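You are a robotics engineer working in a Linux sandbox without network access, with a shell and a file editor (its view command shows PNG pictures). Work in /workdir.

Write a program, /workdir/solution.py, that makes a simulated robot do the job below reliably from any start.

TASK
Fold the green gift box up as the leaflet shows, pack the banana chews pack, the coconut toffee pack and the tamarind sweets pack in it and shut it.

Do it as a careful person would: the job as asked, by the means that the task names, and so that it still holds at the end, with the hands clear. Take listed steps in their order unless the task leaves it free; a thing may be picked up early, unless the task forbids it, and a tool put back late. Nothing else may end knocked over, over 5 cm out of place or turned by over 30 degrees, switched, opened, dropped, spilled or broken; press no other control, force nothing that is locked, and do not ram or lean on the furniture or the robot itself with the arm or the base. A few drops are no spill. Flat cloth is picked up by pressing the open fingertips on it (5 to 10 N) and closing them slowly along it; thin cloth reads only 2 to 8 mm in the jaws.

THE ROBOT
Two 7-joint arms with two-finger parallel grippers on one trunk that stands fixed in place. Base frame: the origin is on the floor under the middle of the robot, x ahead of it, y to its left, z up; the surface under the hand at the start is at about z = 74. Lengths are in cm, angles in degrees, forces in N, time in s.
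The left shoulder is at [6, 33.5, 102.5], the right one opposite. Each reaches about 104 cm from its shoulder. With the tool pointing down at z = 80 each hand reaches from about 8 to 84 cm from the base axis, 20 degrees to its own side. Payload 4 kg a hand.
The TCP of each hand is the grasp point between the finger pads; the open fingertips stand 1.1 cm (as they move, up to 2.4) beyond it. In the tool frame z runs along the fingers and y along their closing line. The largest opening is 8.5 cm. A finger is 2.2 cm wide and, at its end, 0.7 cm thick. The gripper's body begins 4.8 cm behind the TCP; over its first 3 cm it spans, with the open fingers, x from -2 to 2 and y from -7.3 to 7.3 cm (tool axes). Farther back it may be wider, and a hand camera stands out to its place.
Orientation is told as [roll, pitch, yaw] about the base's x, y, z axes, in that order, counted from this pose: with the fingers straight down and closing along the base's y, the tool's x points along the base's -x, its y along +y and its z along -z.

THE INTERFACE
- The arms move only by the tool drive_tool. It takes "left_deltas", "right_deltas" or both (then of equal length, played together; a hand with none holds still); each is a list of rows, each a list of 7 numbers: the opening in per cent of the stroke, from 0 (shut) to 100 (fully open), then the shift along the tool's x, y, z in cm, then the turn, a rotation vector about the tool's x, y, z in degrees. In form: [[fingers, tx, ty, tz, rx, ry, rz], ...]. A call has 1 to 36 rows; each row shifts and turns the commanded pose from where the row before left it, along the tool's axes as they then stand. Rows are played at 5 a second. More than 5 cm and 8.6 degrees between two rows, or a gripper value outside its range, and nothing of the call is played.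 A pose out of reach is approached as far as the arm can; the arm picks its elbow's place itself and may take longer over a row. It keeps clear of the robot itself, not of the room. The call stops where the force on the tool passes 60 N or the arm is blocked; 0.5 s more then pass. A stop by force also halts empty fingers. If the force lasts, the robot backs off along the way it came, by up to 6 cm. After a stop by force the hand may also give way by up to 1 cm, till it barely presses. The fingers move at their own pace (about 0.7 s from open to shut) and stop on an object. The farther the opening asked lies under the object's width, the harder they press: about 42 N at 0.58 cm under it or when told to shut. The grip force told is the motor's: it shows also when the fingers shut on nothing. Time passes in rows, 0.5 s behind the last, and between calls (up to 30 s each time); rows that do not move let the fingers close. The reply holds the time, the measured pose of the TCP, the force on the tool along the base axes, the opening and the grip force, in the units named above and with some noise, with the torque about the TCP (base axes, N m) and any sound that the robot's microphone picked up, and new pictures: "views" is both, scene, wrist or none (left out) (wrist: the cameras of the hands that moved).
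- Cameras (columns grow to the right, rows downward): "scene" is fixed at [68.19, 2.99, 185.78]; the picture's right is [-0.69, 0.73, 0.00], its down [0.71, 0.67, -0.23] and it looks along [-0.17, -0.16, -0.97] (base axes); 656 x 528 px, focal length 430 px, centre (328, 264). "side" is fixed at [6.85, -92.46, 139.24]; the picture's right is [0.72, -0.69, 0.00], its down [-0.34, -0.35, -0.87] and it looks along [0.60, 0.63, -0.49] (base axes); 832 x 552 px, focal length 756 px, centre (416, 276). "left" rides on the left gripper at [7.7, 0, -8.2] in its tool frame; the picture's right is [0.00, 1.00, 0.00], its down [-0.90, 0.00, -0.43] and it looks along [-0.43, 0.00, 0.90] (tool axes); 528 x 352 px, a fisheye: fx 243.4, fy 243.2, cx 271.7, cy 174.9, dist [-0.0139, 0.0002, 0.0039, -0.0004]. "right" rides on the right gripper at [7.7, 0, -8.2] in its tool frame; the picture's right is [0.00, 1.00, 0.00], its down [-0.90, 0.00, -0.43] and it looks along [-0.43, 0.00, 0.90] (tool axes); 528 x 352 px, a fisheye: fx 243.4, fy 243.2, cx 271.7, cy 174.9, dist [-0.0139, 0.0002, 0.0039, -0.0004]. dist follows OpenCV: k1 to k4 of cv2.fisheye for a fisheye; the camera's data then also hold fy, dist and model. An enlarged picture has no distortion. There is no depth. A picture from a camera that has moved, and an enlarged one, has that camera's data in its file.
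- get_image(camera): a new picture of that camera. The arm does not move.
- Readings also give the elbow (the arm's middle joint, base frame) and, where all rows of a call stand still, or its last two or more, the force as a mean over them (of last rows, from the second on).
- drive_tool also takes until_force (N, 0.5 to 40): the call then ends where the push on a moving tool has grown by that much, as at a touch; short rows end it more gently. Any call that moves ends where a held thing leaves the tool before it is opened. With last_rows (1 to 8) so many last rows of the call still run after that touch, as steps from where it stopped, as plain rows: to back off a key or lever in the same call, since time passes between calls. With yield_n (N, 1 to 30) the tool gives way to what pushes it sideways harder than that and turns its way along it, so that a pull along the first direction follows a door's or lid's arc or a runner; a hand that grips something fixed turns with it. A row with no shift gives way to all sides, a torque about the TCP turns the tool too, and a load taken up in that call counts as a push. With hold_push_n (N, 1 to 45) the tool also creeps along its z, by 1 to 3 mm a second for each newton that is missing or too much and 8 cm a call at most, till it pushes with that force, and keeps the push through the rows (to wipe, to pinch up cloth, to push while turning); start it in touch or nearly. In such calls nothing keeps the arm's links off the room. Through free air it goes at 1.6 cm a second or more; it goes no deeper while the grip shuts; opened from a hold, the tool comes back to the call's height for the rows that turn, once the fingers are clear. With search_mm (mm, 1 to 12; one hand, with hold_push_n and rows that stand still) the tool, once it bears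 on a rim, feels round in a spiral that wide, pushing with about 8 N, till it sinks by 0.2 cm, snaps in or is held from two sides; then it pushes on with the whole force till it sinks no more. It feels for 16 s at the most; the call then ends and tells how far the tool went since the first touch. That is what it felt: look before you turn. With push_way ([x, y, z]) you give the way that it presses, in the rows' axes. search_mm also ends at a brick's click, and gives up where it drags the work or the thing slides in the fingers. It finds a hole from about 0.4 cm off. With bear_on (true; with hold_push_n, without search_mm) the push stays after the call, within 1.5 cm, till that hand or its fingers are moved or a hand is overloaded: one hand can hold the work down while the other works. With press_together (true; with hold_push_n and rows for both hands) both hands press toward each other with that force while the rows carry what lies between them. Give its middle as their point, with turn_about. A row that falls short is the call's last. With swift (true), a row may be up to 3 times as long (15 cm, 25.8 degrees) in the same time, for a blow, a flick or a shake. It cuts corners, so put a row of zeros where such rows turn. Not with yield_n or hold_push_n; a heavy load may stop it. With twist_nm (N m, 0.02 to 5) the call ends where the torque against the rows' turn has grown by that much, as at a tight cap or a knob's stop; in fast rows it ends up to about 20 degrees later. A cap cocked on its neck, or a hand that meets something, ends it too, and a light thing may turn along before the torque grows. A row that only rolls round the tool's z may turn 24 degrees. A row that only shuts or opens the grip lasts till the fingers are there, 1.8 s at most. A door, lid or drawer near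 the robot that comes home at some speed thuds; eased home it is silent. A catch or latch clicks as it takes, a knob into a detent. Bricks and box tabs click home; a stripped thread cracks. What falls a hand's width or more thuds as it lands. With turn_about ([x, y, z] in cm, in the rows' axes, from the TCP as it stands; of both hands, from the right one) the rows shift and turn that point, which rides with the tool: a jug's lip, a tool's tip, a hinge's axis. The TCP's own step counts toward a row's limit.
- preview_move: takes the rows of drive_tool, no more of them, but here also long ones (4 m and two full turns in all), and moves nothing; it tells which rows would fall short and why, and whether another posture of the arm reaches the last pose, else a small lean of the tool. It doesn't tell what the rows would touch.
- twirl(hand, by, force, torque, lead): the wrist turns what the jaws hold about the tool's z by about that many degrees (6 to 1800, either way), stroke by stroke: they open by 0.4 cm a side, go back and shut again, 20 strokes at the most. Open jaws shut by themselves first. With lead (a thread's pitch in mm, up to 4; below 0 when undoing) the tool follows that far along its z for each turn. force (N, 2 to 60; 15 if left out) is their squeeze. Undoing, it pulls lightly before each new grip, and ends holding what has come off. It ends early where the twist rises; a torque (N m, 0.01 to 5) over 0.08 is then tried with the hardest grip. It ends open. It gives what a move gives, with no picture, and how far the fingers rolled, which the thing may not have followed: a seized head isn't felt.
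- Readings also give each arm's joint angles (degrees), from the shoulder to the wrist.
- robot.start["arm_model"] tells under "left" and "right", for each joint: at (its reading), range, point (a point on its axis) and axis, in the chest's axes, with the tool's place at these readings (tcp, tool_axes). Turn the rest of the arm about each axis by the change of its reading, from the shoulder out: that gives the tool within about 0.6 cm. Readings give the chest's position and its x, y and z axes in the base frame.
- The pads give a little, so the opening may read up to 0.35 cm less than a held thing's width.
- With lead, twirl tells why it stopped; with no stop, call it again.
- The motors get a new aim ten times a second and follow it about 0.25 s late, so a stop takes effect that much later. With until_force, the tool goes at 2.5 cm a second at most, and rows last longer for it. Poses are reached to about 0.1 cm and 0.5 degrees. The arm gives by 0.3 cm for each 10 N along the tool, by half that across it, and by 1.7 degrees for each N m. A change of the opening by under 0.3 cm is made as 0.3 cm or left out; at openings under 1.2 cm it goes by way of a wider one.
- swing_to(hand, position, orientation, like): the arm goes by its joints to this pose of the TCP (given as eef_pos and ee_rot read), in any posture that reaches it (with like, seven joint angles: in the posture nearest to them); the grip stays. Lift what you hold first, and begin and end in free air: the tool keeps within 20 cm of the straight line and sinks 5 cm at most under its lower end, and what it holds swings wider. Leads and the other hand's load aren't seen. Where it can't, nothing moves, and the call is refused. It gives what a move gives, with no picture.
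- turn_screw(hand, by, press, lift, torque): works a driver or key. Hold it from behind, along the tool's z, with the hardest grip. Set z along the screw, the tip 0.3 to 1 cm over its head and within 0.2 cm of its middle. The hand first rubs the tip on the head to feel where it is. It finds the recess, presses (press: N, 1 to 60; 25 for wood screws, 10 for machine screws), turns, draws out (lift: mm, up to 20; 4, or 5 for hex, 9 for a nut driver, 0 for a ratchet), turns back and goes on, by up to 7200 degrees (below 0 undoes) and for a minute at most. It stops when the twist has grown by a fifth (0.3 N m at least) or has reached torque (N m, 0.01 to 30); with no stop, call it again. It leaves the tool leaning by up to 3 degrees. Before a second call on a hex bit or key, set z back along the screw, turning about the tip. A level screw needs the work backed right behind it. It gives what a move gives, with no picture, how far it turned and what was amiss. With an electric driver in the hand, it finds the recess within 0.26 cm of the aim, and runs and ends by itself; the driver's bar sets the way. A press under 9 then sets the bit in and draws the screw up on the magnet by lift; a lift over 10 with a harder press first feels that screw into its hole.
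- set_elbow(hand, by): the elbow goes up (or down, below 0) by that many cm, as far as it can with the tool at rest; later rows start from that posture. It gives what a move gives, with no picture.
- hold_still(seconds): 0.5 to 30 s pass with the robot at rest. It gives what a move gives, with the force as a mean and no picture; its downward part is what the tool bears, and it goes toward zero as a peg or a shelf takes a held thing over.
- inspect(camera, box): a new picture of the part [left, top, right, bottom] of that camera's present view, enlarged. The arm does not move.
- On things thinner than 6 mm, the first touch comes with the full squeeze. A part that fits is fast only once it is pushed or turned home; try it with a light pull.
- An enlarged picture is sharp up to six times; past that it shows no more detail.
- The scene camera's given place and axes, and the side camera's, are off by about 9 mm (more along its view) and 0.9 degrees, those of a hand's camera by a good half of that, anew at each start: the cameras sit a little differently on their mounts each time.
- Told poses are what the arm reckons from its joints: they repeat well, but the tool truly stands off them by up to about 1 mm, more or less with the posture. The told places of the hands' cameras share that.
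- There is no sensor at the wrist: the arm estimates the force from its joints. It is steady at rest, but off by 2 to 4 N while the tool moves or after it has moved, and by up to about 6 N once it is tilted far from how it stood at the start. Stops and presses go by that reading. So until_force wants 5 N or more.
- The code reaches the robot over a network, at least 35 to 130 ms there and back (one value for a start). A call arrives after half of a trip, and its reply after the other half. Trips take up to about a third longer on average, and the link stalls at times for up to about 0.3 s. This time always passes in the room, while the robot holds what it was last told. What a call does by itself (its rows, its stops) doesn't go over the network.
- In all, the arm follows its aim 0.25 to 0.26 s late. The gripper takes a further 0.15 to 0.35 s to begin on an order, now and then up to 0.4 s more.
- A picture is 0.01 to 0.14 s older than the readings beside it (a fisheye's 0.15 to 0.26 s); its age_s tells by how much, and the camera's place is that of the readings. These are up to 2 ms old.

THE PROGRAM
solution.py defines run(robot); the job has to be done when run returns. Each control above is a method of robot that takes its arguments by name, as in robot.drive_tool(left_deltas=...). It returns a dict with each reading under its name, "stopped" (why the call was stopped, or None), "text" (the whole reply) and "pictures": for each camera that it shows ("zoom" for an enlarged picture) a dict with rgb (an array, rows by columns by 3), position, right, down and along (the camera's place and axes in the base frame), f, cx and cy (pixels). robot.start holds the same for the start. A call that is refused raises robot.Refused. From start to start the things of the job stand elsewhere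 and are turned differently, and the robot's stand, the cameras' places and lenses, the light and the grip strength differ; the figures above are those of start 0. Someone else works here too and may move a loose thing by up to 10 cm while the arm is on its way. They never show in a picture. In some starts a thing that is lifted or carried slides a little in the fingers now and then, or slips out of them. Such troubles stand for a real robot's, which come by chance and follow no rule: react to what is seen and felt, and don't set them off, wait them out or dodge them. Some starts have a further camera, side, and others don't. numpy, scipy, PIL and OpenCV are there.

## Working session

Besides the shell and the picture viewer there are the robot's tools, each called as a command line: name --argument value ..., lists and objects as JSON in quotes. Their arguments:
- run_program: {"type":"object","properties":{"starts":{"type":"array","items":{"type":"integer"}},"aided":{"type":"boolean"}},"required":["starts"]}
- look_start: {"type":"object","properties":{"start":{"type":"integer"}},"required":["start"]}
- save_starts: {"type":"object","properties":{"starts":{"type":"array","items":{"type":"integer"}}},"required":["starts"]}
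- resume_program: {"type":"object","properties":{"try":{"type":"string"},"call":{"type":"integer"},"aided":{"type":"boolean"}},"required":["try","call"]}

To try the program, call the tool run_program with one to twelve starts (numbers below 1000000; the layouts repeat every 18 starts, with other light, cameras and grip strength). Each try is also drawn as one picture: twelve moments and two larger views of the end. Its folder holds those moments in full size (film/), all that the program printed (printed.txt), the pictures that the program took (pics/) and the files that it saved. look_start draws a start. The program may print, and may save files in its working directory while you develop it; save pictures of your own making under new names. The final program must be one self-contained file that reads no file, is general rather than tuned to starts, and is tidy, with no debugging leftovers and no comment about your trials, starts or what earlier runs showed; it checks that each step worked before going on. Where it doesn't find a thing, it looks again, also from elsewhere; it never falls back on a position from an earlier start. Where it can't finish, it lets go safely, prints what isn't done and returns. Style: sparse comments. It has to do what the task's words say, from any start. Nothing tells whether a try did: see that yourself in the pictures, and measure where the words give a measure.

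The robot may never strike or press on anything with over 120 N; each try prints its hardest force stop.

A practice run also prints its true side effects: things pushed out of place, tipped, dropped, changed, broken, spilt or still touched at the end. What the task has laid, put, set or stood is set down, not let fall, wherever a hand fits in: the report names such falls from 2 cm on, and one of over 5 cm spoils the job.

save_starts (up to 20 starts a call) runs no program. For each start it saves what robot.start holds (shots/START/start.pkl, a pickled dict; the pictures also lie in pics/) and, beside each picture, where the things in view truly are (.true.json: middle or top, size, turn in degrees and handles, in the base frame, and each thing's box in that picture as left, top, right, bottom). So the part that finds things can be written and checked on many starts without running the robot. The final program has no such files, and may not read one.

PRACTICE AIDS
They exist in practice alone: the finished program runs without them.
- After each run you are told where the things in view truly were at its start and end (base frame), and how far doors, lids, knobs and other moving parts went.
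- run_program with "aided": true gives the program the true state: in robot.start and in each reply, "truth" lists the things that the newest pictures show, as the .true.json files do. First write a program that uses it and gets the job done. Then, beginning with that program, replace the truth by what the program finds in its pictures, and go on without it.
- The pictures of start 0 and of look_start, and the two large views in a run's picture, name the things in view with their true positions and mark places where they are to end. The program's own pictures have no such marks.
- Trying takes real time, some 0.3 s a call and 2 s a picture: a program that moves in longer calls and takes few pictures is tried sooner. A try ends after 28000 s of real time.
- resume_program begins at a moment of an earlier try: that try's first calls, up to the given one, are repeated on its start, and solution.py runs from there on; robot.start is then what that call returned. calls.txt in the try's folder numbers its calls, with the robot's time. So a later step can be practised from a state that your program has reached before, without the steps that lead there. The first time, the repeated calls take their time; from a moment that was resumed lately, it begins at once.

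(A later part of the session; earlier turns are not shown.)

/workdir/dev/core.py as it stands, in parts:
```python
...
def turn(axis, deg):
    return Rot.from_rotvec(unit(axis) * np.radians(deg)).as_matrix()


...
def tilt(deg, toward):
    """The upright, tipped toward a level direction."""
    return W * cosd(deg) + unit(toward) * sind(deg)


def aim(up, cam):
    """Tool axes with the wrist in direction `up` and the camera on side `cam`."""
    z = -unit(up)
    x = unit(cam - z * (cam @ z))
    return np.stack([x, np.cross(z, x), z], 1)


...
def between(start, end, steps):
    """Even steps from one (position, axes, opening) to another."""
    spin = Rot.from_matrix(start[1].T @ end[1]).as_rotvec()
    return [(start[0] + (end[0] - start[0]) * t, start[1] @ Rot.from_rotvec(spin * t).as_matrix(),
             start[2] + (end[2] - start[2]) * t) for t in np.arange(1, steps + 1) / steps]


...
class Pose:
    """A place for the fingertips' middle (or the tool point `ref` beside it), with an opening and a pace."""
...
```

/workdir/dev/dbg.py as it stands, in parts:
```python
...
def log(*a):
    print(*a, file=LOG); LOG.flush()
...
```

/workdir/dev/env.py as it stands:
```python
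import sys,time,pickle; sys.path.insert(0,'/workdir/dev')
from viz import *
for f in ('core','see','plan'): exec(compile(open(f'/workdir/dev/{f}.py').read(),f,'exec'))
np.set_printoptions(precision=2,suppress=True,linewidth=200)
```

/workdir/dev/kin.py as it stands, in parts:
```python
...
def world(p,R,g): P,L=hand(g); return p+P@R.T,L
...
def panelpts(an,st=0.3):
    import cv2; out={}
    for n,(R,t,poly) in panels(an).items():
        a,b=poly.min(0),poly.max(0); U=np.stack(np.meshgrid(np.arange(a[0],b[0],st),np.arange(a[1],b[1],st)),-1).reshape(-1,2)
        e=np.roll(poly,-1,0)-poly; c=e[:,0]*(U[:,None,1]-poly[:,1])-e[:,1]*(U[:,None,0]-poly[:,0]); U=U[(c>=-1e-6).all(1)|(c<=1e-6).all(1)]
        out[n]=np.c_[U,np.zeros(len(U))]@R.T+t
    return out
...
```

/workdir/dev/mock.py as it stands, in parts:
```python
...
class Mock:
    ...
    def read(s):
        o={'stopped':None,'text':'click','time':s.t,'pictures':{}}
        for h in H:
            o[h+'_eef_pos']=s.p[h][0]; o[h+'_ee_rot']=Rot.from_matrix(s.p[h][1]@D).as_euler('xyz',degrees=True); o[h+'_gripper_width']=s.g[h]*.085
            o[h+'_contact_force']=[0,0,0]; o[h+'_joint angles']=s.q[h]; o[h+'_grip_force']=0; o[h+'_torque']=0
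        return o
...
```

```bash
cd /workdir; echo ==== 2; sed -n 78,101p runs/049_start2/log.txt | cut -c1-230; echo ==== 6; sed -n 50,84p runs/049_start6/log.txt | cut -c1-200;  sed -n 124,135p runs/049_start6/log.txt | cut -c1-330
```

```text
==== 2
#207 clamp: r[10.5 3.2 3.4] F[-2 3 2] g0.96[79 52 43 111 -34 2 -23] box[-0.0 -0.0 -0.2] RT55 RI124
   #208>> stopped in row 4 (left hand): the held thing left the tool; the commanded pose is now the measured one
   #211>> stopped in row 5 (right hand): the held thing left the tool; the commanded pose is now the measured one
   #215>> heard: click, click
#216 pressed: r[10.3 3.3 1.7] F[1 -3 30] g1.33 box[0.1 -0.2 1.0] RT90 RI90
#221 LOOK t586 [51.8 11.0 -88.9] q0.73 box[0.0 -1.7 -0.0] RO91/90 FW63 BW105 LID-36
#221 STEP crease the wings
#222 wings: l[-13.1 8.1 14.9] F[-1 0 2] g0.29[-8 47 -18 65 -2 78 83] r[13.0 8.1 15.1] F[-1 -1 5] g0.29[23 53 6 50 -22 83 74] box[0.2 -1.0 -0.2] tilt9 LW0 LID-2
#235 LOOK t621 [51.0 11.0 -89.9] q0.89 box[0.0 -0.1 -0.1] LW64/65 RW62/63 LID-10/-9
#236 STEP fold the wings in
#237 pinched: l[-6.7 8.2 13.7] F[-3 -2 2] g1.71[-24 61 -24 70 -35 77 103] r[6.8 8.3 13.8] F[1 -2 2] g1.71[5 58 -8 72 -58 69 103] box[-0.1 -0.7 -0.1] tilt6 LW158 RW157 LID-12
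#244 LOOK t648 [51.4 11.6 -92.4] q0.88 box[-0.1 -0.1 0.2] LW93/93 RW91/92 LID-12/-11
#245 STEP crease the tuck flap
#246 holds: r[10.4 -1.3 4.2] F[-0 1 1] g0.96 box[-0.1 -0.1 0.1] LW93 RW92
#247 tuck: l[-1.9 8.2 22.2] F[0 1 -0] g0.29[-3 42 -18 64 -14 78 83] box[-0.1 -0.1 0.0] LID-6
#248 folded: l[-2.0 14.9 14.5] F[-1 -1 6] g0.29[-26 73 -49 129 16 -70 134] box[-0.1 -0.2 0.1] BW86 LID-51 TK134
#256 LOOK t684 [51.4 11.7 -92.3] q0.70 box[-0.0 -0.2 0.3] TK25/76 LID-16/-28
NOT DONE crease the tuck flap
#258 holds: r[10.5 -1.5 4.2] F[-1 1 0] g0.96 box[0.1 -0.2 0.2] RT87 RI93 BW89 LID-28
#259 tuck: l[-2.1 8.4 22.2] F[1 -0 1][-3 42 -17 64 -14 78 83] box[-0.0 -0.3 0.2] TK80
TROUBLE crease the tuck flap the card is not in the jaws
#259 trouble: l[-2.1 8.4 22.2] F[1 -0 1][-3 42 -17 64 -14 78 83] r[10.5 -1.5 4.2] F[-2 1 0] g0.96[57 41 12 104 29 23 103] box[-0.0 -0.3 0.2] 
#270 LOOK t720 [51.3 11.7 -92.0] q0.71 box[-0.0 -0.2 -0.0] TK21/78 LID-15/-28
NOT DONE crease the tuck flap
==== 6
#134 LOOK t384 [50.2 10.5 -89.4] q0.99 box[-0.1 0.1 0.2] LFE91/90 LBE87/87 FW84 BW70 LID-15
#134 STEP raise a side
#136 hold: r[3.8 0.3 0.6] F[7 -4 26] g2.13 box[-0.1 0.1 0.3] LBE87 LFE90 BW70
#139 edge -0.04: l[-24.9 0.0 -0.1] F[-14 -2 4] box[-0.1 0.1 0.1] 
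#140 pried: l[-20.7 0.0 5.7] F[-4 -2 6] box[-0.1 0.1 0.1] LI64 LT8
   #148>> stopped in row 5 (right hand): the held thing left the tool; the commanded pose is now the measured one
#153 LOOK t435 [50.3 10.6 -89.5] q0.98 box[-0.1 0.1 0.4] LO48/48 LI33/31 FW84 BW70 LID-15
#153 STEP roll a side in
#155 drawn: r[10.3 -0.0 6.0] F[1 0 6] g4.35[21 50 -30 79 27 58 34] box[-0.2 0.4 0.7] LI31 LT1 BW84 FW92
#157 down: l[-10.1 3.3 3.2] F[-0 1 5] g1.89[30 36 14 122 -16 3 -5] box[-0.1 0.5 0.7] LI131 LBE90 LT33 LO90 LW4
   #158>> stopped in row 2 (left hand): the held thing left the tool; the commanded pose is now the measured one
#159 clamp: l[-10.7 3.1 3.1] F[-1 3 0] g1.00[32 40 12 136 -17 -32 -9] box[-0.3 0.4 0.7] LI124 LT54
   #164>> heard: click, click
#166 pressed: l[-10.5 3.3 1.6] F[-2 -4 37] g1.32 box[-0.3 0.3 -0.8] LI90 LT91 BW88
#171 LOOK t481 [50.4 10.7 -90.5] q0.91 box[-0.1 -0.0 0.3] LO68/90 FW91 BW89 LID-15
NOT DONE roll a side in
#173 drawn: r[10.5 0.3 6.1] F[0 3 4] g4.43[21 49 -29 80 27 56 33] box[-0.1 -0.3 -0.6] BW91
#175 down: l[-9.8 3.4 3.3] F[3 0 4] g2.27[28 36 13 121 -26 3 8] box[1.0 1.2 -10.5] LW83 RBE108
#176 clamp: l[-10.4 3.1 3.1] F[1 -2 3] g0.97[26 40 4 136 -20 -33 -2] box[0.1 2.5 -1.6] LI93 LT87 LW41 RFE86 RBE87
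#183 pressed: l[-10.3 3.1 1.6] F[-1 -5 36] g1.27 box[0.1 2.9 -0.2] LI88 LT92
#188 pressed: l[-10.3 3.2 1.6] F[-2 -7 40] g1.35 box[0.0 2.9 -0.4] 
#193 pressed: l[-10.3 3.2 1.6] F[-2 -7 38] g1.27 box[0.1 2.9 -0.2] 
#198 pressed: l[-10.3 3.2 1.6] F[-1 -8 40] g1.35 box[0.1 3.0 -0.4] 
#203 pressed: l[-10.3 3.2 1.6] F[-2 -6 40] g1.27 box[0.1 3.1 0.2] 
#208 LOOK t558 [53.3 10.5 -90.3] q0.81 box[-0.1 0.2 -0.0] LO89/90 FW74 BW104 LID-30
#211 LOOK t558 [53.5 10.6 -90.7] q0.90 box[-0.0 0.0 0.4] LO89/90 FW91 BW93 LID-17
#211 STEP raise a side
#213 hold: l[-3.7 0.4 0.6] F[-3 -9 32] g2.13 box[-0.0 0.0 0.4] LID-12
#216 edge -0.16: r[24.8 0.1 -0.0] F[14 -2 6] box[-0.0 0.0 0.3] 
#217 pried: r[20.8 0.1 5.8] F[8 -1 10] box[-0.0 0.0 0.3] RT5 RI64
   #225>> stopped in row 5 (left hand): the held thing left the tool; the commanded pose is now the measured one
#230 LOOK t617 [53.6 10.6 -90.8] q0.90 box[0.0 0.0 0.0] RO47/48 RI33/31 FW90 BW93 LID-18
#230 STEP roll a side in
#232 drawn: l[-10.4 0.1 6.7] F[-0 -5 19] g4.56[13 39 -2 94 2 47 76] box[0.0 0.0 0.1] LW35 RT1 RI31 LID-15
#234 down: r[9.5 3.3 3.6] F[-4 1 6] g2.32[63 50 36 94 -28 27 -19] box[-0.3 0.6 3.0] RFE90 RT17 RO90 RI139 RBE90
#350 tamarind 0.83 [55.4 9.4 -4.0] err[-0.2 -0.1 0.0]
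   in box [ 0.1  0.5 90.5]
#350 STEP stand the lid up
   #351>> left hand out of reach, approached as far as the arm can: row 18 (row 18: joint 4 at its end (1 is at the shoulder); short by 1.0 cm and 0.0 degrees)
TROUBLE stand the lid up the left hand fell short
#351 trouble: l[-0.6 14.3 23.9] F[0 -1 1][20 66 -13 2 12 112 74] r[22.0 -4.0 16.9] F[-0 1 1] g8.53[16 31 -14 90 8 60 143] box[0.0 0.1 0.3] 
   #352>> left hand out of reach, approached as far as the arm can: row 5 (row 5: joint 4 at its end (1 is at the shoulder); short by 0.7 cm and 0.0 degrees)
   #353>> left hand out of reach, approached as far as the arm can: row 1 (row 1: joint 4 at its end (1 is at the shoulder); short by 2.2 cm and 0.0 degrees)
#362 LOOK t894 [55.0 9.5 -94.5] q0.84 box[0.0 -0.0 0.3] LID-28/-29
NOT DONE stand the lid up
   #364>> left hand out of reach, approached as far as the arm can: row 18 (row 18: joint 4 at its end (1 is at the shoulder); short by 1.0 cm and 0.0 degrees)
TROUBLE stand the lid up the left hand fell short
```

```bash
cd /workdir; for r in runs/048_start{4,9,13,2,12} runs/049_start{0,1,2,3,5,6,8,10,12,14}; do echo "$r $(grep -E ' 160:' $r/log.txt | sed -E 's/.*(F\[[^]]*\]) (g[0-9.]*)\[.*\] box\[[^]]*\]/\1 \2/') | $(grep -E 'down: [lr].*(RI|LI)|clamp:' $r/log.txt | sed -E 's/.*box(\[[^]]*\])/\1/; s/ (R|L)(I|T|O|BE|FE)[0-9-]+//g' | tr '\n' ' ')"; done; echo; for r in runs/048_start{4,9,13} runs/049_start{0,1,2,5,8,10,12,14}; do python3 - $r <<'EOF'
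import re,sys
step='';out=[];last=None
for l in open(sys.argv[1]+'/log.txt'):
    if 'STEP' in l: step=''.join(w[0] for w in l.split('STEP')[1].split())
    m=re.search(r'LOOK t\d+ \[(.*?)\] q\S+ box\[(.*?)\]',l)
    if m and step:
        p=[float(x) for x in m[1].split()]; e=[float(x) for x in m[2].split()]; p=[p[0]+e[1],p[1]-e[0],p[2]+e[2]]
        if last and (abs(p[0]-last[0])>.7 or abs(p[1]-last[1])>.7 or abs(p[2]-last[2])>1.5): out.append(f'{step}({p[0]-last[0]:.1f},{p[1]-last[1]:.1f},{p[2]-last[2]:.0f})')
        last=p
print(sys.argv[1][5:],*out)
EOF
done
```

```text
runs/048_start4 F[-6 -6 22] g0.64 LID-22 BW143 LW-19 LBE-16 | [-0.0 0.3 0.6] LW4 [-0.3 0.3 0.7] [0.2 0.1 0.1] [0.2 0.1 0.1] [0.1 -0.0 0.1] LID-28 BW90 
runs/048_start9 F[-7 -10 22] g0.79 LBE-13 LW-18 BW142 LID-16 | [0.0 0.2 0.2] LW4 [-0.5 0.2 0.3] [-0.3 0.6 2.8] [-0.1 0.5 2.5] [-0.0 -0.0 -0.2] BW90 LID-27 
runs/048_start13 F[-5 1 19] g0.56 LID-24 BW144 LBE-18 LW-18 | [-0.0 0.5 0.1] LW4 [-0.1 0.6 -0.3] [0.0 0.0 -0.3] [0.0 0.0 -0.2] [0.0 0.0 -0.0] LID-28 
runs/048_start2 F[-6 0 25] g0.35 LBE-27 LW-18 BW148 LID-34 | [1.1 -0.1 -3.6] LW24 [1.1 -0.1 -3.5]  [0.0 -0.1 -0.3] [0.0 0.0 -0.3] 
runs/048_start12 F[-2 1 23] g0.37 LW-19 LBE-28 LID-34 BW148 | [-0.1 0.1 -0.1] LW4 [-0.2 0.1 -0.1] [0.1 -0.1 0.2] [0.1 -0.1 -0.0] [-0.0 -0.1 0.2] 
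runs/049_start0 F[-5 6 20] g0.36 LBE-26 BW147 LW-18 LID-33 | [-0.2 0.5 0.3] LW4 [-0.2 0.6 0.3] [-0.0 -0.0 0.1] [-0.0 -0.0 0.1] 
runs/049_start1 F[-5 1 20] g0.51 LBE-18 BW144 LW-18 LID-26 | [-0.0 0.4 0.6] LW4 [-0.2 0.4 0.6] [0.1 -0.1 0.0] [0.1 -0.1 0.0] 
runs/049_start2 F[-5 3 21] g0.35 LBE-23 LW-18 BW146 LID-32 | [1.4 -0.1 -3.7] LW19 [1.4 -0.1 -3.5]  [-0.0 -0.0 -0.2] [-0.0 -0.0 -0.2] 
runs/049_start3 F[-3 -7 23] g0.82 BW141 LBE-12 LW-18 LID-16 | [-0.0 0.3 0.1] LW4 [-0.1 0.3 0.6] [-0.2 0.6 2.9] RW100 [0.0 0.5 2.7] 
runs/049_start5 F[-4 -8 24] g0.64 BW143 LBE-17 LW-18 LID-22 | [0.0 0.2 0.5] LW4 [-0.2 0.2 0.6] [0.0 -0.0 -0.2] [0.1 -0.0 -0.2] [0.1 -0.1 -0.1] LID-28 
runs/049_start6 F[-3 -2 21] g0.59 LBE-16 LW-18 BW143 LID-23 | [-0.1 0.5 0.7] LW4 [-0.3 0.4 0.7] [0.1 2.5 -1.6] LW41 [-0.3 0.6 3.0] [-0.1 0.5 2.7] 
runs/049_start8 F[1 1 20] g0.43 LW-18 LBE-22 BW146 LID-30 | [-0.0 0.4 0.7] LW4 [-0.0 0.5 0.7] [0.1 -0.0 -0.1] [0.1 0.1 -0.1] 
runs/049_start10 F[-5 7 19] g0.40 LBE-21 LW-18 BW145 LID-30 | [0.0 0.5 0.3] LW4 [-0.3 0.5 0.8] [0.1 0.0 -0.1] [0.1 0.0 -0.1] [0.2 -0.0 0.1] BW90 LID-29 
runs/049_start12 F[-4 1 21] g0.37 LW-18 LBE-23 LID-32 BW146 | [-0.0 0.3 0.7] LW4 [-0.1 0.3 0.7] [0.2 -0.1 0.3] [0.2 -0.1 0.3] [-0.2 -0.1 0.4] LID-28 BW90 
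runs/049_start14 F[-5 -2 26] g0.48 LBE-22 LW-19 BW146 LID-28 | [0.3 -0.2 -4.4] LW94 [-0.3 -0.1 -3.2] LW47 [-0.0 0.0 0.2] [-0.0 0.0 -0.2] 

048_start4 las(-0.1,0.2,-2)
048_start9 las(0.8,0.0,1) stlu(-0.8,-0.1,0)
048_start13
049_start0
049_start1 ftwi(0.5,1.1,1)
049_start2 ctw(0.8,0.0,-1) ftwi(0.4,0.7,-2)
049_start5 stlu(-0.8,-0.1,0)
049_start8 cttf(1.4,0.4,-6)
049_start10 stlu(-0.7,0.0,-0)
049_start12
049_start14 ctw(0.4,0.5,-7) ftwi(1.7,-3.5,-5)
```

```bash
cd /workdir; for r in 049_start14 049_start2 049_start0 049_start8; do echo == $r; grep -B3 -A3 -m1 -E "drawn" runs/$r/log.txt | cut -c1-190; done; sed -n 1,226p dev/kin.py | head -110
```

```text
== 049_start14
   #170>> stopped in row 5 (right hand): the held thing left the tool; the commanded pose is now the measured one
#175 LOOK t457 [51.1 11.1 -89.7] q0.93 box[0.0 -0.0 -0.1] LO48/48 LI32/32 FW85 BW78 LID-19
#175 STEP roll a side in
#177 drawn: r[10.4 0.3 6.0] F[-1 3 6] g4.37[21 51 -30 78 28 58 34] box[0.0 -0.1 -0.1] LI32 LT1 FW89 BW92
#179 down: l[-9.7 3.5 3.4] F[2 0 6] g2.28[26 36 12 120 -15 4 -3] box[0.3 -0.2 -4.4] LI133 LT29 LO90 LBE90 LW94 RBE95
#180 clamp: l[-10.5 3.1 3.1] F[-3 0 3] g1.20[32 40 14 135 -11 -30 -13] box[-0.3 -0.1 -3.2] LI126 LT49 LW47 RBE88
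#187 pressed: l[-10.4 3.1 1.8] F[-5 -5 40] g1.27 box[-0.1 0.5 -0.3] LI108 LT70
== 049_start2
   #160>> stopped in row 5 (right hand): the held thing left the tool; the commanded pose is now the measured one
#165 LOOK t444 [50.3 10.9 -89.3] q0.84 box[0.0 -0.0 0.1] LO48/47 LI42/35 FW78 BW77 LID-19
#165 STEP roll a side in
#167 drawn: r[10.4 0.2 6.0] F[-0 -0 8] g4.47[21 50 -30 80 27 57 34] box[0.0 -0.0 0.1] FW89 LI35 BW92
#169 down: l[-8.5 3.7 5.8] F[9 -8 38] g3.83[22 32 6 122 -15 3 -2] box[1.4 -0.1 -3.7] LBE91 LW19 LI120 LT2 LO81 RBE111 LFE92
#170 clamp: l[-8.4 3.6 5.9] F[15 -5 44] g3.71[34 37 13 137 -10 -32 -15] box[1.4 -0.1 -3.5] 
   #173>> stopped in row 1 (left hand): the held thing left the tool; the commanded pose is now the measured one
== 049_start0
#140 pried: l[-20.9 0.0 5.9] F[-4 -1 3] box[-0.1 0.0 0.0] LT6 LI64
#152 LOOK t436 [50.4 10.9 -90.3] q0.96 box[-0.0 -0.0 0.1] LO49/49 LI35/35 FW82 BW76 LID-18
#152 STEP roll a side in
#154 drawn: r[10.3 -0.0 6.0] F[-2 -0 10] g4.48[20 51 -32 79 28 58 32] box[-0.2 0.5 0.5] FW92 LT1 LI35 BW88
#156 down: l[-10.0 3.3 3.3] F[4 -1 5] g2.16[28 36 13 121 -16 3 -3] box[-0.2 0.5 0.3] LFE90 LO90 LT24 LI135 LW4
#157 clamp: l[-10.6 3.4 3.3] F[4 3 3] g1.01[34 40 14 136 -13 -32 -13] box[-0.2 0.6 0.3] LT52 LI125
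   #163>> heard: click, click
== 049_start8
#140 pried: l[-20.6 0.1 5.7] F[-4 -1 6] box[-0.0 0.1 0.1] LT7 LI65
#152 LOOK t426 [50.4 10.9 -89.8] q0.96 box[0.1 0.1 -0.0] LO49/48 LI31/32 FW84 BW77 LID-17
#152 STEP roll a side in
#154 drawn: r[10.4 -0.1 6.0] F[0 -1 8] g4.53[21 50 -31 79 27 58 34] box[-0.0 0.4 0.8] FW92 BW88 LT1 LI32
#156 down: l[-9.8 3.4 3.4] F[1 1 6] g2.33[29 35 14 121 -14 3 -6] box[-0.0 0.4 0.7] LW4 LBE90 LT20 LI137 LO90 LFE90
#157 clamp: l[-10.4 3.4 3.4] F[1 1 2] g1.24[34 40 14 136 -14 -32 -12] box[-0.0 0.5 0.7] LT47 LI127
   #163>> heard: click, click
# offline arm kinematics, hand model and a mock robot (dev only)
import numpy as np, pickle
from scipy.spatial.transform import Rotation as Rot
from scipy.spatial import cKDTree
S=pickle.load(open('/workdir/shots/16/start.pkl','rb'))
CH=np.array(S['chest position'])
class Arm:
    def __init__(s,h):
        m=S['arm_model'][h]; s.h=h; s.at=np.array(m['at']); s.rng=np.array(m['range']); s.pt=np.array(m['point'])+CH; s.ax=np.array(m['axis'])
        s.tcp=np.array(m['tcp'])+CH; s.R=np.array(m['tool_axes']).T
    def fk(s,q):
        R=np.eye(3); t=np.zeros(3); P=[];A=[]
        for i in range(7):
            P.append(R@s.pt[i]+t); A.append(R@s.ax[i])
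            Q=Rot.from_rotvec(s.ax[i]*np.radians(q[i]-s.at[i])).as_matrix()
            t=t+R@(s.pt[i]-Q@s.pt[i]); R=R@Q
        return R@s.tcp+t,R@s.R,np.array(P),np.array(A)
    def ik(s,q,p,R,it=25):
        q=q.copy()
        for k in range(it):
            x,Q,P,A=s.fk(q); e=np.r_[(p-x),30*Rot.from_matrix(R@Q.T).as_rotvec()]
            if k>2 and np.linalg.norm(e)<0.01: break
            J=np.vstack([np.cross(A,x-P).T,30*A.T])
            mid=s.rng.mean(1); half=(s.rng[:,1]-s.rng[:,0])/2; z=(q-mid)/half
            w=1/(1+60*np.maximum(0,abs(z)-0.85)**2*100)
            Jw=J*w; dq=w*(J.T@np.linalg.solve(Jw@J.T+np.eye(6)*1.0,e))
            if k<2:
                N=np.eye(7)-np.linalg.pinv(J)@J; dq+=N@(-0.06*z**7+0.0005*np.r_[np.cross(A[:3],P[3]-P[:3])[:,2],0,0,0,0])
            q=np.clip(q+np.degrees(dq*min(1,0.3/(abs(dq).max()+1e-9))),s.rng[:,0],s.rng[:,1])
        x,Q,P,A=s.fk(q)
        return q,np.linalg.norm(p-x),np.degrees(Rot.from_matrix(R@Q.T).magnitude())
def tipz(gap): return 1.1-4.4+np.sqrt(5.75**2-(gap/2-0.57)**2)
def boxpts(x0,x1,y0,y1,z0,z1,st=0.6):
    g=[np.linspace(a,b,max(2,int(abs(b-a)/st)+1)) for a,b in((x0,x1),(y0,y1),(z0,z1))]
    P=np.stack(np.meshgrid(*g,indexing='ij'),-1); m=np.ones(P.shape[:3],bool); m[1:-1,1:-1,1:-1]=False
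    return P[m]
def link(a,b,r,hx):
    a=np.array(a);b=np.array(b); n=int(np.linalg.norm(b-a)/0.5)+2; out=[]
    for t in np.linspace(0,1,n):
        c=a+(b-a)*t
        for an in np.arange(0,360,45):
            for x in np.linspace(-hx,hx,5): out.append([x,c[0]+r*np.cos(np.radians(an)),c[1]+r*np.sin(np.radians(an))])
    return np.array(out)
def cyl(r,z0,z1):
    return np.array([[r*np.cos(a),r*np.sin(a),z] for z in np.arange(z0,z1,0.8) for a in np.linspace(0,6.283,30,endpoint=False)])
_H={}
def hand(g):
    k=int(round(g/5))
    if k in _H: return _H[k]
    gap=k*5*0.085; h=gap/2; t=tipz(gap); al=np.arcsin((h-0.57)/5.75); q=np.radians(40.06)-al
    cj=(3.06+3.15*np.cos(q)+0.41*np.sin(q),5.49+3.15*np.sin(q)-0.41*np.cos(q)-13.84); fj=(h+2.55,t-5.1)
    f={'pad':boxpts(-1.1,1.1,h,h+0.65,t-3.75,t-0.05,0.35),
       'follower':np.vstack([link((h+0.95,t-1.6),(h+1.0,t-3.6),0.35,0.75),link((h+1.0,t-3.9),fj,0.5,1.35)]),
       'link':np.vstack([link(fj,cj,0.6,1.1),link(cj,(3.06,-8.35),0.7,1.35),link((h+0.75,t-4.45),(1.32,-7.75),0.6,1.95)])}
    f={n:np.vstack([P,P*[1,-1,1]]) for n,P in f.items()}
    f['palm']=boxpts(-3,3,-3.7,3.7,-10.2,-6.5); f['cyl']=np.vstack([cyl(3.75,-24,-10.2),cyl(4.7,-35,-24)])
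    f['block']=boxpts(-5.7,-3,-1.5,1.5,-11.8,-8.2); f['cam']=boxpts(5,9.5,-2,2,-11.6,-8.0); f['vision']=boxpts(3.7,8,-4.5,4.5,-16,-14)
    P=np.vstack(list(f.values())); L=np.concatenate([[n]*len(v) for n,v in f.items()]); _H[k]=(P,L); return _H[k]
def world(p,R,g): P,L=hand(g); return p+P@R.T,L
def hh(a,b):
    A,La=world(*a); B,Lb=world(*b); d,i=cKDTree(A).query(B,distance_upper_bound=8); k=d.argmin()
    return (d[k],La[i[k]],Lb[k]) if d[k]<8 else (8,'','')
def panels(an):
    """name -> (origin, e1, e2, outline) in the box frame; an: dict of short names"""
    def r(ax,a): return Rot.from_rotvec(np.array(ax,float)*np.radians(a)).as_matrix()
    g=lambda k:an.get(k,0); out={}
    def add(n,par,piv,ax,poly):
        R,t=out[par][:2] if par else (np.eye(3),np.array([0,0,0.15])); Q=r(ax,g(n)); piv=np.array([*piv,0.])
        out[n]=(R@Q,t+R@(piv-Q@piv),np.array(poly,float))
    add('base',None,(0,0),(1,0,0),[(-10.83,-6.65),(10.83,-6.65),(10.83,6.65),(-10.83,6.65)])
    add('FW','base',(0,-6.65),(-1,0,0),[(-10.5,-6.65),(10.5,-6.65),(10.5,-13.15),(-10.5,-13.15)])
    add('BW','base',(0,6.65),(1,0,0),[(-10.5,6.65),(10.5,6.65),(10.5,13.15),(-10.5,13.15)])
    add('LID','BW',(0,13.15),(1,0,0),[(-9.7,13.15),(9.7,13.15),(9.7,26.1),(-9.7,26.1)])
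    add('TK','LID',(0,26.1),(1,0,0),[(-9.2,26.1),(9.2,26.1),(9.2,30.5),(7.7,32),(-7.7,32),(-9.2,30.5)])
    for s,c in((1,'R'),(-1,'L')):
        m=lambda P:[(s*u,v) for u,v in P]; ax=(0,-s,0)
        for t,e,w in((-1,'FE','FW'),(1,'BE','BW')): add(c+e,w,(s*10.5,0),ax,m([(10.5,t*6.85),(16.7,t*6.85),(16.7,t*11.55),(14.2,t*12.85),(10.5,t*12.85)]))
        add(c+'O','base',(s*10.83,0),ax,m([(10.83,-6.8),(17.34,-6.8),(17.34,6.8),(10.83,6.8)]))
        add(c+'T',c+'O',(s*17.34,0),ax,m([(17.34,-6.8),(18,-6.8),(18,6.8),(17.34,6.8)]))
        add(c+'I',c+'T',(s*18,0),ax,m([(18,-6.35),(24.5,-6.05),(24.5,6.05),(18,6.35)]))
        add(c+'W','LID',(s*9.7,0),ax,m([(9.7,13.3),(12,14.2),(14,16.6),(15.2,18.8),(15.2,23.2),(9.7,25.4)]))
    return out
def panelpts(an,st=0.3):
    import cv2; out={}
    for n,(R,t,poly) in panels(an).items():
        a,b=poly.min(0),poly.max(0); U=np.stack(np.meshgrid(np.arange(a[0],b[0],st),np.arange(a[1],b[1],st)),-1).reshape(-1,2)
        e=np.roll(poly,-1,0)-poly; c=e[:,0]*(U[:,None,1]-poly[:,1])-e[:,1]*(U[:,None,0]-poly[:,0]); U=U[(c>=-1e-6).all(1)|(c<=1e-6).all(1)]
        out[n]=np.c_[U,np.zeros(len(U))]@R.T+t
    return out
def clear(pose,an,lim=1.0,skip=('pad',)):
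    """pose in the box frame; nearest non-pad hand part to each panel"""
    P,L=world(*pose); m=~np.isin(L,skip); P,L=P[m],L[m]; T=cKDTree(P); s=''
    for n,Q in panelpts(an).items():
        d,i=T.query(Q,distance_upper_bound=lim+.15); k=d.argmin()
        if d[k]<lim+.15: s+=f' {n}~{L[i[k]]}:{d[k]-.15:.1f}'
    k=P[:,2].argmin()
    if P[k,2]<lim: s+=f' table~{L[k]}:{P[k,2]:.1f}'
    return s
def family(h,p,R,j1s=range(-90,121,15)):
    """postures for a TCP pose, one for each reading of joint 1 that has a solution"""
    a=Arm(h); keep=a.rng.copy(); rng=np.random.default_rng(0); out=[]
    for j1 in j1s:
        seen=[]
        for seed in ([j1,35,-35,80,20,70,140],[j1,50,0,70,0,60,0],[j1,50,40,90,0,60,-100],[j1,70,-60,90,0,40,100],[j1,50,30,110,70,20,60]):
            a.rng=keep.copy(); a.rng[0]=(j1-.01,j1+.01)
            q,e,er=a.ik(np.array(seed,float),p,R,60)
            if e<0.1 and er<0.5 and q[1]>0 and not any(abs(q-s).max()<8 for s in seen): seen.append(q); out.append((q,a.fk(q)[2][3]))
    return out
```

```bash
cd /workdir; cat > tmp/t10.py <<'EOF'
import sys; sys.path.insert(0,'/workdir/dev')
from kin import *
ns={}; exec(open('/workdir/dev/core.py').read(),ns); globals().update({k:ns[k] for k in 'aim tilt turn Pose U V W between'.split()})
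s=-1
def roll(u,w,gap,lean,step=1.0,back=14,v=2.2):
    axes = aim(tilt(lean, s * U), V) @ turn(V, back)
    return Pose((s * u, v, w), axes, gap, step, (-1.1, np.sign(axes[0, 1]) * -s * gap / 2, 0))
def path(B,v):
    return [Pose((s * 23, 0, 9), aim(tilt(50, s * U), W), 3), roll(18.5, 10, 5, 50, 2,B[0],v), roll(14, 11, 6.5, 50, 1.5,B[1],v),
                roll(9.8, 10.8, 6.5, 50,1,B[2],v), roll(7.2, 9.3, 6.4, 48,1,B[3],v), roll(6.3, 7.4, 5.9, 36,1,B[4],v), roll(6.5, 5.8, 5.1, 26,1,B[5],v),
                roll(7.1, 4.3, 4.15, 16,1,B[6],v), roll(8.2, 3.2, 2.9, 7, 1,B[7],v), roll(9, 2.6, 2.2, 0,1,B[8],v),roll(9, 2.4, 2.2, 0,1,38,v)]
for B,v in (([14]*7+[18,22],2.2),([20]*7+[23,26],2.2),([14]*7+[18,22],0.7),([20]*7+[23,26],1.2)):
  print(B,v)
  for lid in (-17,-11):
    an=dict(FW=90,BW=90,LID=lid,LW=4,LFE=90,LBE=90); PP=panelpts(an); P=path(B,v); out=[]
    for i in range(len(P)-1):
        best={}
        for p,A,g in between((P[i].tcp,P[i].axes,P[i].gap),(P[i+1].tcp,P[i+1].axes,P[i+1].gap),4):
            H,L=world(p,A,g/8.5*100); T=cKDTree(H)
            for n in ('LW','LID','FW'):
                d,j=T.query(PP[n]); k=d.argmin(); best[n]=min(best.get(n,(99,)),(d[k]-.15,L[j[k]]))
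        n=min(('LW','LID'),key=lambda n:best[n]); out.append(f'{n}~{best[n][1]}:{best[n][0]:.1f}/{best["FW"][0]:.1f}')
    print('  ',lid,*out)
EOF
python3 tmp/t10.py
```

```text
[14, 14, 14, 14, 14, 14, 14, 18, 22] 2.2
   -17 LW~pad:5.0/11.5 LW~pad:3.1/10.3 LW~pad:3.1/9.3 LW~cam:1.5/7.9 LW~cam:0.0/7.0 LW~cam:-0.1/6.5 LW~cam:-0.1/6.0 LW~cam:-0.1/4.9 LW~cam:0.3/4.0 LW~cam:2.1/1.7
   -11 LW~pad:4.6/11.5 LW~pad:2.7/10.3 LW~pad:2.7/9.3 LW~cam:1.3/7.9 LW~cam:-0.1/7.0 LW~cam:-0.1/6.5 LW~cam:-0.1/6.0 LW~cam:-0.1/4.9 LW~cam:-0.1/4.0 LW~cam:1.1/1.7
[20, 20, 20, 20, 20, 20, 20, 23, 26] 2.2
   -17 LW~pad:5.1/11.5 LW~pad:3.2/10.3 LW~pad:3.2/9.1 LW~cam:2.3/7.1 LW~cam:0.6/6.0 LW~cam:0.3/5.5 LW~cam:0.2/5.0 LW~cam:0.5/4.1 LW~cam:1.5/3.3 LW~cam:2.9/1.7
   -11 LW~pad:4.8/11.5 LW~pad:2.8/10.3 LW~pad:2.8/9.1 LW~cam:2.0/7.1 LW~cam:0.0/6.0 LW~cam:-0.1/5.5 LW~cam:-0.1/5.0 LW~cam:-0.1/4.1 LW~cam:0.4/3.3 LW~cam:1.8/1.7
[14, 14, 14, 14, 14, 14, 14, 18, 22] 0.7
   -17 LW~pad:6.1/10.9 LW~pad:4.6/9.1 LW~pad:4.6/8.0 LW~cam:1.8/6.7 LW~cam:0.4/6.1 LW~cam:0.2/5.9 LW~cam:0.2/5.5 LW~cam:0.5/4.8 LW~cam:1.7/4.0 LW~cam:3.5/1.5
   -11 LW~pad:5.7/10.9 LW~pad:4.2/9.1 LW~pad:4.2/8.0 LW~cam:1.5/6.7 LW~cam:-0.0/6.1 LW~cam:-0.1/5.9 LW~cam:-0.1/5.5 LW~cam:-0.1/4.8 LW~cam:0.7/4.0 LW~cam:2.5/1.5
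[20, 20, 20, 20, 20, 20, 20, 23, 26] 1.2
   -17 LW~pad:5.8/11.1 LW~pad:4.2/9.5 LW~pad:4.2/8.4 LW~cam:2.7/6.7 LW~cam:1.4/5.9 LW~cam:1.2/5.4 LW~cam:1.2/4.9 LW~cam:1.5/4.1 LW~cam:2.4/3.5 LW~cam:3.8/1.7
   -11 LW~pad:5.4/11.1 LW~pad:3.8/9.5 LW~pad:3.8/8.4 LW~cam:2.3/6.7 LW~cam:0.4/5.9 LW~cam:0.3/5.4 LW~cam:0.2/4.9 LW~cam:0.5/4.1 LW~cam:1.4/3.5 LW~cam:2.8/1.7
```

```bash
cd /workdir; sed -i 's/^for B,v in .*/for B,v in (([24]*7+[26,30],0.8),([26]*7+[28,32],1.2),([28]*7+[30,33],0.8),([30]*7+[32,35],1.5)):/; s/for lid in (-17,-11)/for lid in (-17,-9)/' tmp/t10.py; python3 tmp/t10.py
```

```text
[24, 24, 24, 24, 24, 24, 24, 26, 30] 0.8
   -17 LW~pad:6.3/10.9 LW~pad:4.7/9.2 LW~pad:4.7/7.9 LW~cam:3.8/6.0 LW~cam:2.8/5.4 LW~cam:2.6/4.9 LW~cam:2.6/4.4 LW~cam:2.8/3.8 LW~cam:3.6/2.9 LID~pad:4.8/1.5
   -9 LW~pad:5.7/10.9 LW~pad:4.1/9.2 LW~pad:4.1/7.9 LW~cam:2.9/6.0 LW~cam:1.4/5.4 LW~cam:1.3/4.9 LW~cam:1.3/4.4 LW~cam:1.5/3.8 LW~cam:2.3/2.9 LW~cam:3.7/1.5
[26, 26, 26, 26, 26, 26, 26, 28, 32] 1.2
   -17 LW~pad:6.0/11.0 LW~pad:4.3/9.5 LW~pad:4.3/8.0 LW~cam:4.0/6.2 LW~cam:2.9/5.1 LW~cam:2.8/4.6 LW~cam:2.7/4.1 LW~cam:2.9/3.5 LW~cam:3.8/2.8 LID~pad:4.5/1.7
   -9 LW~pad:5.4/11.0 LW~pad:3.7/9.5 LW~pad:3.8/8.0 LW~cam:3.1/6.2 LW~cam:1.6/5.1 LW~cam:1.4/4.6 LW~cam:1.4/4.1 LW~cam:1.6/3.5 LW~cam:2.4/2.8 LW~cam:3.6/1.7
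[28, 28, 28, 28, 28, 28, 28, 30, 33] 0.8
   -17 LW~pad:6.4/10.8 LW~pad:4.8/9.2 LW~pad:4.7/7.6 LW~pad:4.6/5.7 LW~cam:3.8/4.9 LW~cam:3.6/4.4 LW~cam:3.6/3.9 LW~cam:3.8/3.2 LID~pad:4.5/2.5 LID~pad:4.8/1.5
   -9 LW~pad:5.8/10.8 LW~pad:4.2/9.2 LW~pad:4.2/7.6 LW~cam:3.7/5.7 LW~cam:2.4/4.9 LW~cam:2.3/4.4 LW~cam:2.3/3.9 LW~cam:2.5/3.2 LW~cam:3.3/2.5 LW~cam:4.2/1.5
[30, 30, 30, 30, 30, 30, 30, 32, 35] 1.5
   -17 LW~pad:5.9/11.1 LW~pad:4.2/9.7 LW~pad:4.1/8.0 LID~pad:4.0/5.6 LID~pad:3.5/4.6 LID~pad:3.1/4.1 LID~pad:3.1/3.6 LID~pad:3.4/3.0 LID~pad:3.9/2.5 LID~pad:4.2/1.8
   -9 LW~pad:5.3/11.1 LW~pad:3.5/9.7 LW~pad:3.5/8.0 LID~pad:3.6/5.6 LW~cam:2.3/4.6 LW~cam:2.1/4.1 LW~cam:2.1/3.6 LW~cam:2.3/3.0 LW~cam:3.1/2.5 LW~cam:3.9/1.8
```

```bash
cd /workdir; for r in 049_start14 049_start8 049_start1 049_start0; do echo == $r; grep -B1 -A12 "STEP crease the wings" runs/$r/log.txt | grep -v STEP | cut -c1-210; done; grep -h "pinched" runs/04[89]*/log.txt | sed -E 's/\[-?[0-9]+ -?[0-9]+ -?[0-9]+ -?[0-9]+ [^]]*\]//g' | cut -c1-200
```

```text
== 049_start14
#234 LOOK t602 [51.5 11.1 -90.0] q0.88 box[0.1 -0.2 -0.0] RO91/90 FW77 BW92 LID-20
#235 wings: l[-13.1 8.2 15.0] F[-2 0 8] g3.12[-8 47 -18 66 -2 78 84] r[12.9 8.0 15.1] F[-1 0 3] g0.31[23 52 4 52 -20 82 73] box[-0.0 -0.8 -4.9] tilt13 LW16 LID1 RW-5
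   #239>> stopped in row 3 (left hand): the held thing left the tool; the commanded pose is now the measured one
#249 LOOK t642 [51.9 11.4 -96.8] q0.93 box[-0.1 -0.2 -0.2] LW63/62 RW56/58 LID-8/-9
#251 pinched: l[-6.6 8.3 13.8] F[-1 -2 4] g1.73[-21 67 -29 56 -27 86 98] r[6.8 8.3 13.8] F[-1 1 2] g1.56[2 55 -11 81 -62 60 105] box[1.2 -0.8 -0.3] tilt6 LW148 LID-12 RW165
#258 LOOK t669 [53.5 8.0 -101.4] q0.89 box[0.0 -0.1 -0.3] LW88/87 RW95/98 LID-11/-12
#261 LOOK t669 [53.5 8.0 -101.4] q0.90 box[0.1 -0.1 -0.3] LW87/87 RW96/98 LID-11/-12
#263 holds: r[10.5 -1.5 4.2] F[0 -1 1] g0.96 box[0.1 -0.2 -0.2] LW87 RW97
#264 tuck: l[-2.0 8.3 22.3] F[1 -1 2] g0.29[1 52 -27 47 -5 87 82] box[0.1 -0.2 0.3] LID-7
#265 folded: l[-2.0 15.2 15.9] F[-0 2 27] g1.20[-24 70 -51 119 20 -54 129] box[0.1 -0.1 -0.4] BW85 LID-49 TK116
#273 LOOK t710 [53.5 8.0 -101.4] q0.87 box[-0.0 -0.2 0.1] TK67/67 LID-27/-27
== 049_start8
#205 LOOK t563 [50.4 10.9 -90.1] q0.98 box[0.0 -0.0 0.1] RO89/90 FW89 BW89 LID-18
#206 wings: l[-13.0 8.0 14.9] F[1 -0 2] g0.28[-6 45 -14 68 -5 77 86] r[13.0 8.2 14.9] F[1 -1 4] g0.28[26 50 12 56 -26 81 76] box[0.1 -0.0 0.2] LW-0 LID-10
#219 LOOK t598 [50.7 11.1 -90.4] q0.99 box[0.1 -0.1 0.1] LW65/65 RW63/64 LID-14/-16
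#221 pinched: l[-6.7 8.3 13.8] F[1 -4 0] g1.77[-22 60 -20 70 -37 79 105] r[6.8 8.2 13.7] F[3 1 4] g1.77[8 57 -2 74 -62 70 105] box[-0.1 -0.0 0.4] LW158 RW155 LID-19
#228 LOOK t624 [50.9 11.6 -90.5] q0.98 box[0.0 -0.1 0.3] LW94/93 RW90/91 LID-18/-19
#230 holds: r[10.5 -1.4 4.2] F[1 2 0] g0.96 box[0.0 -0.1 0.2] LW93 BW90 RW91
#231 tuck: l[-2.1 8.4 22.3] F[1 0 0] g0.28[-3 41 -16 66 -16 77 83] box[0.0 -0.1 0.1] LID-8
#232 folded: l[-2.1 15.0 14.5] F[3 -3 4] g0.28[-25 73 -48 130 14 -74 133] box[-0.1 -0.1 -0.2] BW87 LID-52 TK134
#240 LOOK t659 [51.0 11.6 -90.7] q0.97 box[0.0 -0.1 -0.1] TK75/77 LID-27/-29
#243 banana 0.67 [39.1 46.1 181.0] err[0.0 -0.0 1.0]
#246 gripped: l[0.0 -0.1 0.8] F[-0 1 -3] g4.99 box[0.0 -0.1 -0.1] RT86 LID-29 TK77
== 049_start1
#190 LOOK t542 [50.1 11.1 -91.0] q0.91 box[0.1 -0.2 -0.1] RO89/90 FW81 BW90 LID-16
#191 wings: l[-13.0 8.1 14.8] F[2 1 2] g0.27[-6 45 -14 68 -5 77 86] r[12.9 8.1 14.7] F[-1 -2 -1] g0.27[27 50 12 58 -26 80 76] box[0.2 -0.2 0.1] LW0 LID-10
#204 LOOK t578 [50.3 11.3 -91.7] q0.94 box[0.1 -0.2 -0.4] LW65/65 RW63/63 LID-15/-16
#206 pinched: l[-6.8 8.3 13.9] F[-3 2 -0] g1.73[-21 60 -20 69 -37 80 106] r[6.8 8.2 13.7] F[-1 -1 -0] g1.59[8 56 -2 77 -64 69 106] box[-0.4 -0.2 -0.3] tilt1 RW157 LW159 LID-17
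#213 LOOK t606 [50.8 12.3 -90.9] q0.95 box[0.0 -0.2 -0.1] LW94/94 RW91/93 LID-16/-17
#215 holds: r[10.5 -1.5 4.2] F[-0 1 -0] g0.97 box[0.0 -0.2 -0.1] RW93 BW90 LW94
#216 tuck: l[-2.0 8.4 22.3] F[2 2 -1] g0.27[-4 41 -17 66 -15 77 84] box[0.0 -0.2 -0.2] LID-8
#217 folded: l[-2.1 15.0 14.5] F[3 4 4] g0.27[-28 74 -50 130 16 -72 136] box[-0.1 -0.1 -0.2] BW85 LID-51 TK134
#225 LOOK t642 [50.9 12.4 -91.1] q0.91 box[0.1 -0.2 0.1] TK77/77 LID-28/-28
#228 banana 0.67 [37.1 46.9 104.0] err[0.0 0.1 -1.0]
#231 gripped: l[0.0 -0.0 0.9] F[-3 -0 1] g5.00 box[0.1 -0.2 0.1] RT87 LID-28 TK77
== 049_start0
#211 LOOK t588 [50.7 10.9 -90.7] q0.99 box[-0.0 -0.0 -0.2] RO89/90 FW91 BW90 LID-20
#212 wings: l[-13.0 8.0 14.9] F[0 0 1] g0.28[-6 46 -16 67 -4 78 85] r[13.0 8.1 14.8] F[-0 -0 0] g0.28[24 50 7 56 -22 79 74] box[-0.0 -0.0 -0.2] LW0 LID-10
#225 LOOK t624 [51.0 10.9 -90.6] q1.00 box[-0.0 -0.1 -0.2] LW64/64 RW62/64 LID-16/-17
#227 pinched: l[-6.7 8.2 13.8] F[-2 -1 3] g1.57[-22 61 -22 69 -36 79 104] r[6.6 8.3 13.8] F[-3 2 -0] g1.51[6 58 -6 73 -60 69 104] box[-0.3 -0.2 -0.4] LW162 RW159 LID-20
#234 LOOK t654 [51.1 11.2 -90.2] q0.98 box[-0.1 -0.1 0.0] LW96/96 RW93/94 LID-18/-19
#236 holds: r[10.5 -1.5 4.2] F[-0 1 2] g0.95 box[0.0 -0.2 0.0] LW96 RW94
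#237 tuck: l[-2.0 8.4 22.3] F[-2 -2 0] g0.28[-3 41 -17 66 -15 76 82] box[0.0 -0.2 0.2] LID-8
#238 folded: l[-2.0 14.9 14.5] F[4 1 5] g0.28[-23 71 -46 130 14 -75 131] box[-0.1 -0.2 -0.1] BW85 LID-51 TK134
#246 LOOK t689 [51.0 11.1 -90.2] q0.97 box[-0.1 -0.1 0.0] TK78/77 LID-29/-28
#249 banana 0.73 [43.1 48.1 179.0] err[0.0 -0.0 -1.0]
#252 gripped: l[0.0 0.1 0.8] F[-1 3 2] g5.04 box[-0.1 -0.1 0.1] RT87 LID-28 TK77
#241 pinched: l[-6.8 8.2 13.7] F[-2 0 0] g1.72 r[6.7 8.3 13.8] F[2 -1 1] g1.60 box[-0.0 -0.2 -0.1] tilt2 RW158 LID-17 LW158
#230 pinched: l[-6.7 8.2 13.7] F[-2 -1 0] g1.77 r[6.8 8.1 13.8] F[-1 -4 2] g1.77 box[-0.2 -0.2 0.1] LW158 RW155 LID-20
#223 pinched: l[-6.8 8.2 13.8] F[-1 -1 1] g1.71 r[6.7 8.2 13.8] F[3 0 -0] g1.79 box[0.2 -0.3 0.3] tilt3 RW157 LID-15 LW156
#285 pinched: l[-6.8 8.2 13.9] F[-1 -1 0] g1.76 r[6.7 8.3 13.7] F[2 2 3] g1.66 box[-0.1 -0.7 -0.1] tilt6 LW157 RW159
#227 pinched: l[-6.7 8.2 13.8] F[-2 -1 3] g1.57 r[6.6 8.3 13.8] F[-3 2 -0] g1.51 box[-0.3 -0.2 -0.4] LW162 RW159 LID-20
#206 pinched: l[-6.8 8.3 13.9] F[-3 2 -0] g1.73 r[6.8 8.2 13.7] F[-1 -1 -0] g1.59 box[-0.4 -0.2 -0.3] tilt1 RW157 LW159 LID-17
#223 pinched: l[-6.7 8.2 13.7] F[-2 -1 0] g1.77 r[6.7 8.2 13.8] F[3 1 -2] g1.52 box[-0.2 -0.2 -0.3] tilt1 LW158 BW90 LID-18 RW159
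#273 pinched: l[-6.8 8.2 13.8] F[1 0 2] g1.67 r[6.7 8.3 13.7] F[-3 1 -2] g1.55 box[0.3 -0.2 -0.4] LW156 LID-20 RW162
#251 pinched: l[-6.6 8.3 13.8] F[-1 -2 4] g1.73 r[6.8 8.3 13.8] F[-1 1 2] g1.56 box[1.2 -0.8 -0.3] tilt6 LW148 LID-12 RW165
#237 pinched: l[-6.7 8.2 13.7] F[-3 -2 2] g1.71 r[6.8 8.3 13.8] F[1 -2 2] g1.71 box[-0.1 -0.7 -0.1] tilt6 LW158 RW157 LID-12
#247 pinched: l[-6.9 8.2 13.8] F[-3 -1 3] g1.84 r[6.9 8.3 13.8] F[2 -3 3] g1.77 box[-2.6 0.9 0.9] tilt5 RW118 LW169 LID0
#227 pinched: l[-6.8 8.3 13.8] F[1 -5 2] g1.76 r[6.7 8.2 13.8] F[1 -2 4] g1.63 box[-0.0 -0.3 -0.4] tilt3 RW159 LW157 LID-14
#265 pinched: l[-6.8 8.2 13.8] F[0 -2 3] g1.65 r[6.7 8.2 13.7] F[1 -1 1] g1.59 box[0.4 -0.3 -0.1] tilt3 LW156 LID-15 RW162
#221 pinched: l[-6.7 8.3 13.8] F[1 -4 0] g1.77 r[6.8 8.2 13.7] F[3 1 4] g1.77 box[-0.1 -0.0 0.4] LW158 RW155 LID-19
```

```bash
cd /workdir; cat tmp/t8.py; python3 tmp/t8.py 049_start2:256 049_start6:171 049_start3:110
```

```text
exec(open('/workdir/dev/env.py').read())
def looks(r):
    f=open(f'/workdir/runs/{r}/looks.pkl','rb')
    while 1:
        try: yield pickle.load(f)
        except EOFError: return
def views_of(L): return [View(dict(v,rgb=cv2.imdecode(v['rgb'],1)),m) for v,m in L['views']]
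def draw(L,models,w=520):
    ims=[]
    for v in views_of(L):
        im=np.ascontiguousarray(v.lens['rgb'][...,::-1]).copy()
        for (place,folds),col in zip(models,((0,255,255),(0,0,255))):
            for c in faces(place,folds):
                pts=np.concatenate([np.linspace(a,b,6) for a,b in zip(c[:-1],c[1:])]); cv2.polylines(im,[(v.pixels(pts)*8).astype(np.int32)],True,col,1,cv2.LINE_AA,3)
        for x,y in v.outline().astype(int): im[y,x]=255,0,255
        s=min(w/im.shape[1],w*0.8/im.shape[0]); im=cv2.resize(im,None,fx=s,fy=s,interpolation=cv2.INTER_AREA); o=np.zeros((int(w*0.8)+1,w+1,3),np.uint8); o[:im.shape[0],:im.shape[1]]=im; ims.append(o)
    return np.hstack(ims)
if __name__=='__main__':
    rows=[]
    for a in sys.argv[1:]:
        r,n=a.split(':'); L=next(L for L in looks(r) if L['n']==int(n)); rows.append(draw(L,[(L['place'],L['folds'])]))
    cv2.imwrite('/workdir/tmp/m.png',np.vstack(rows))
```

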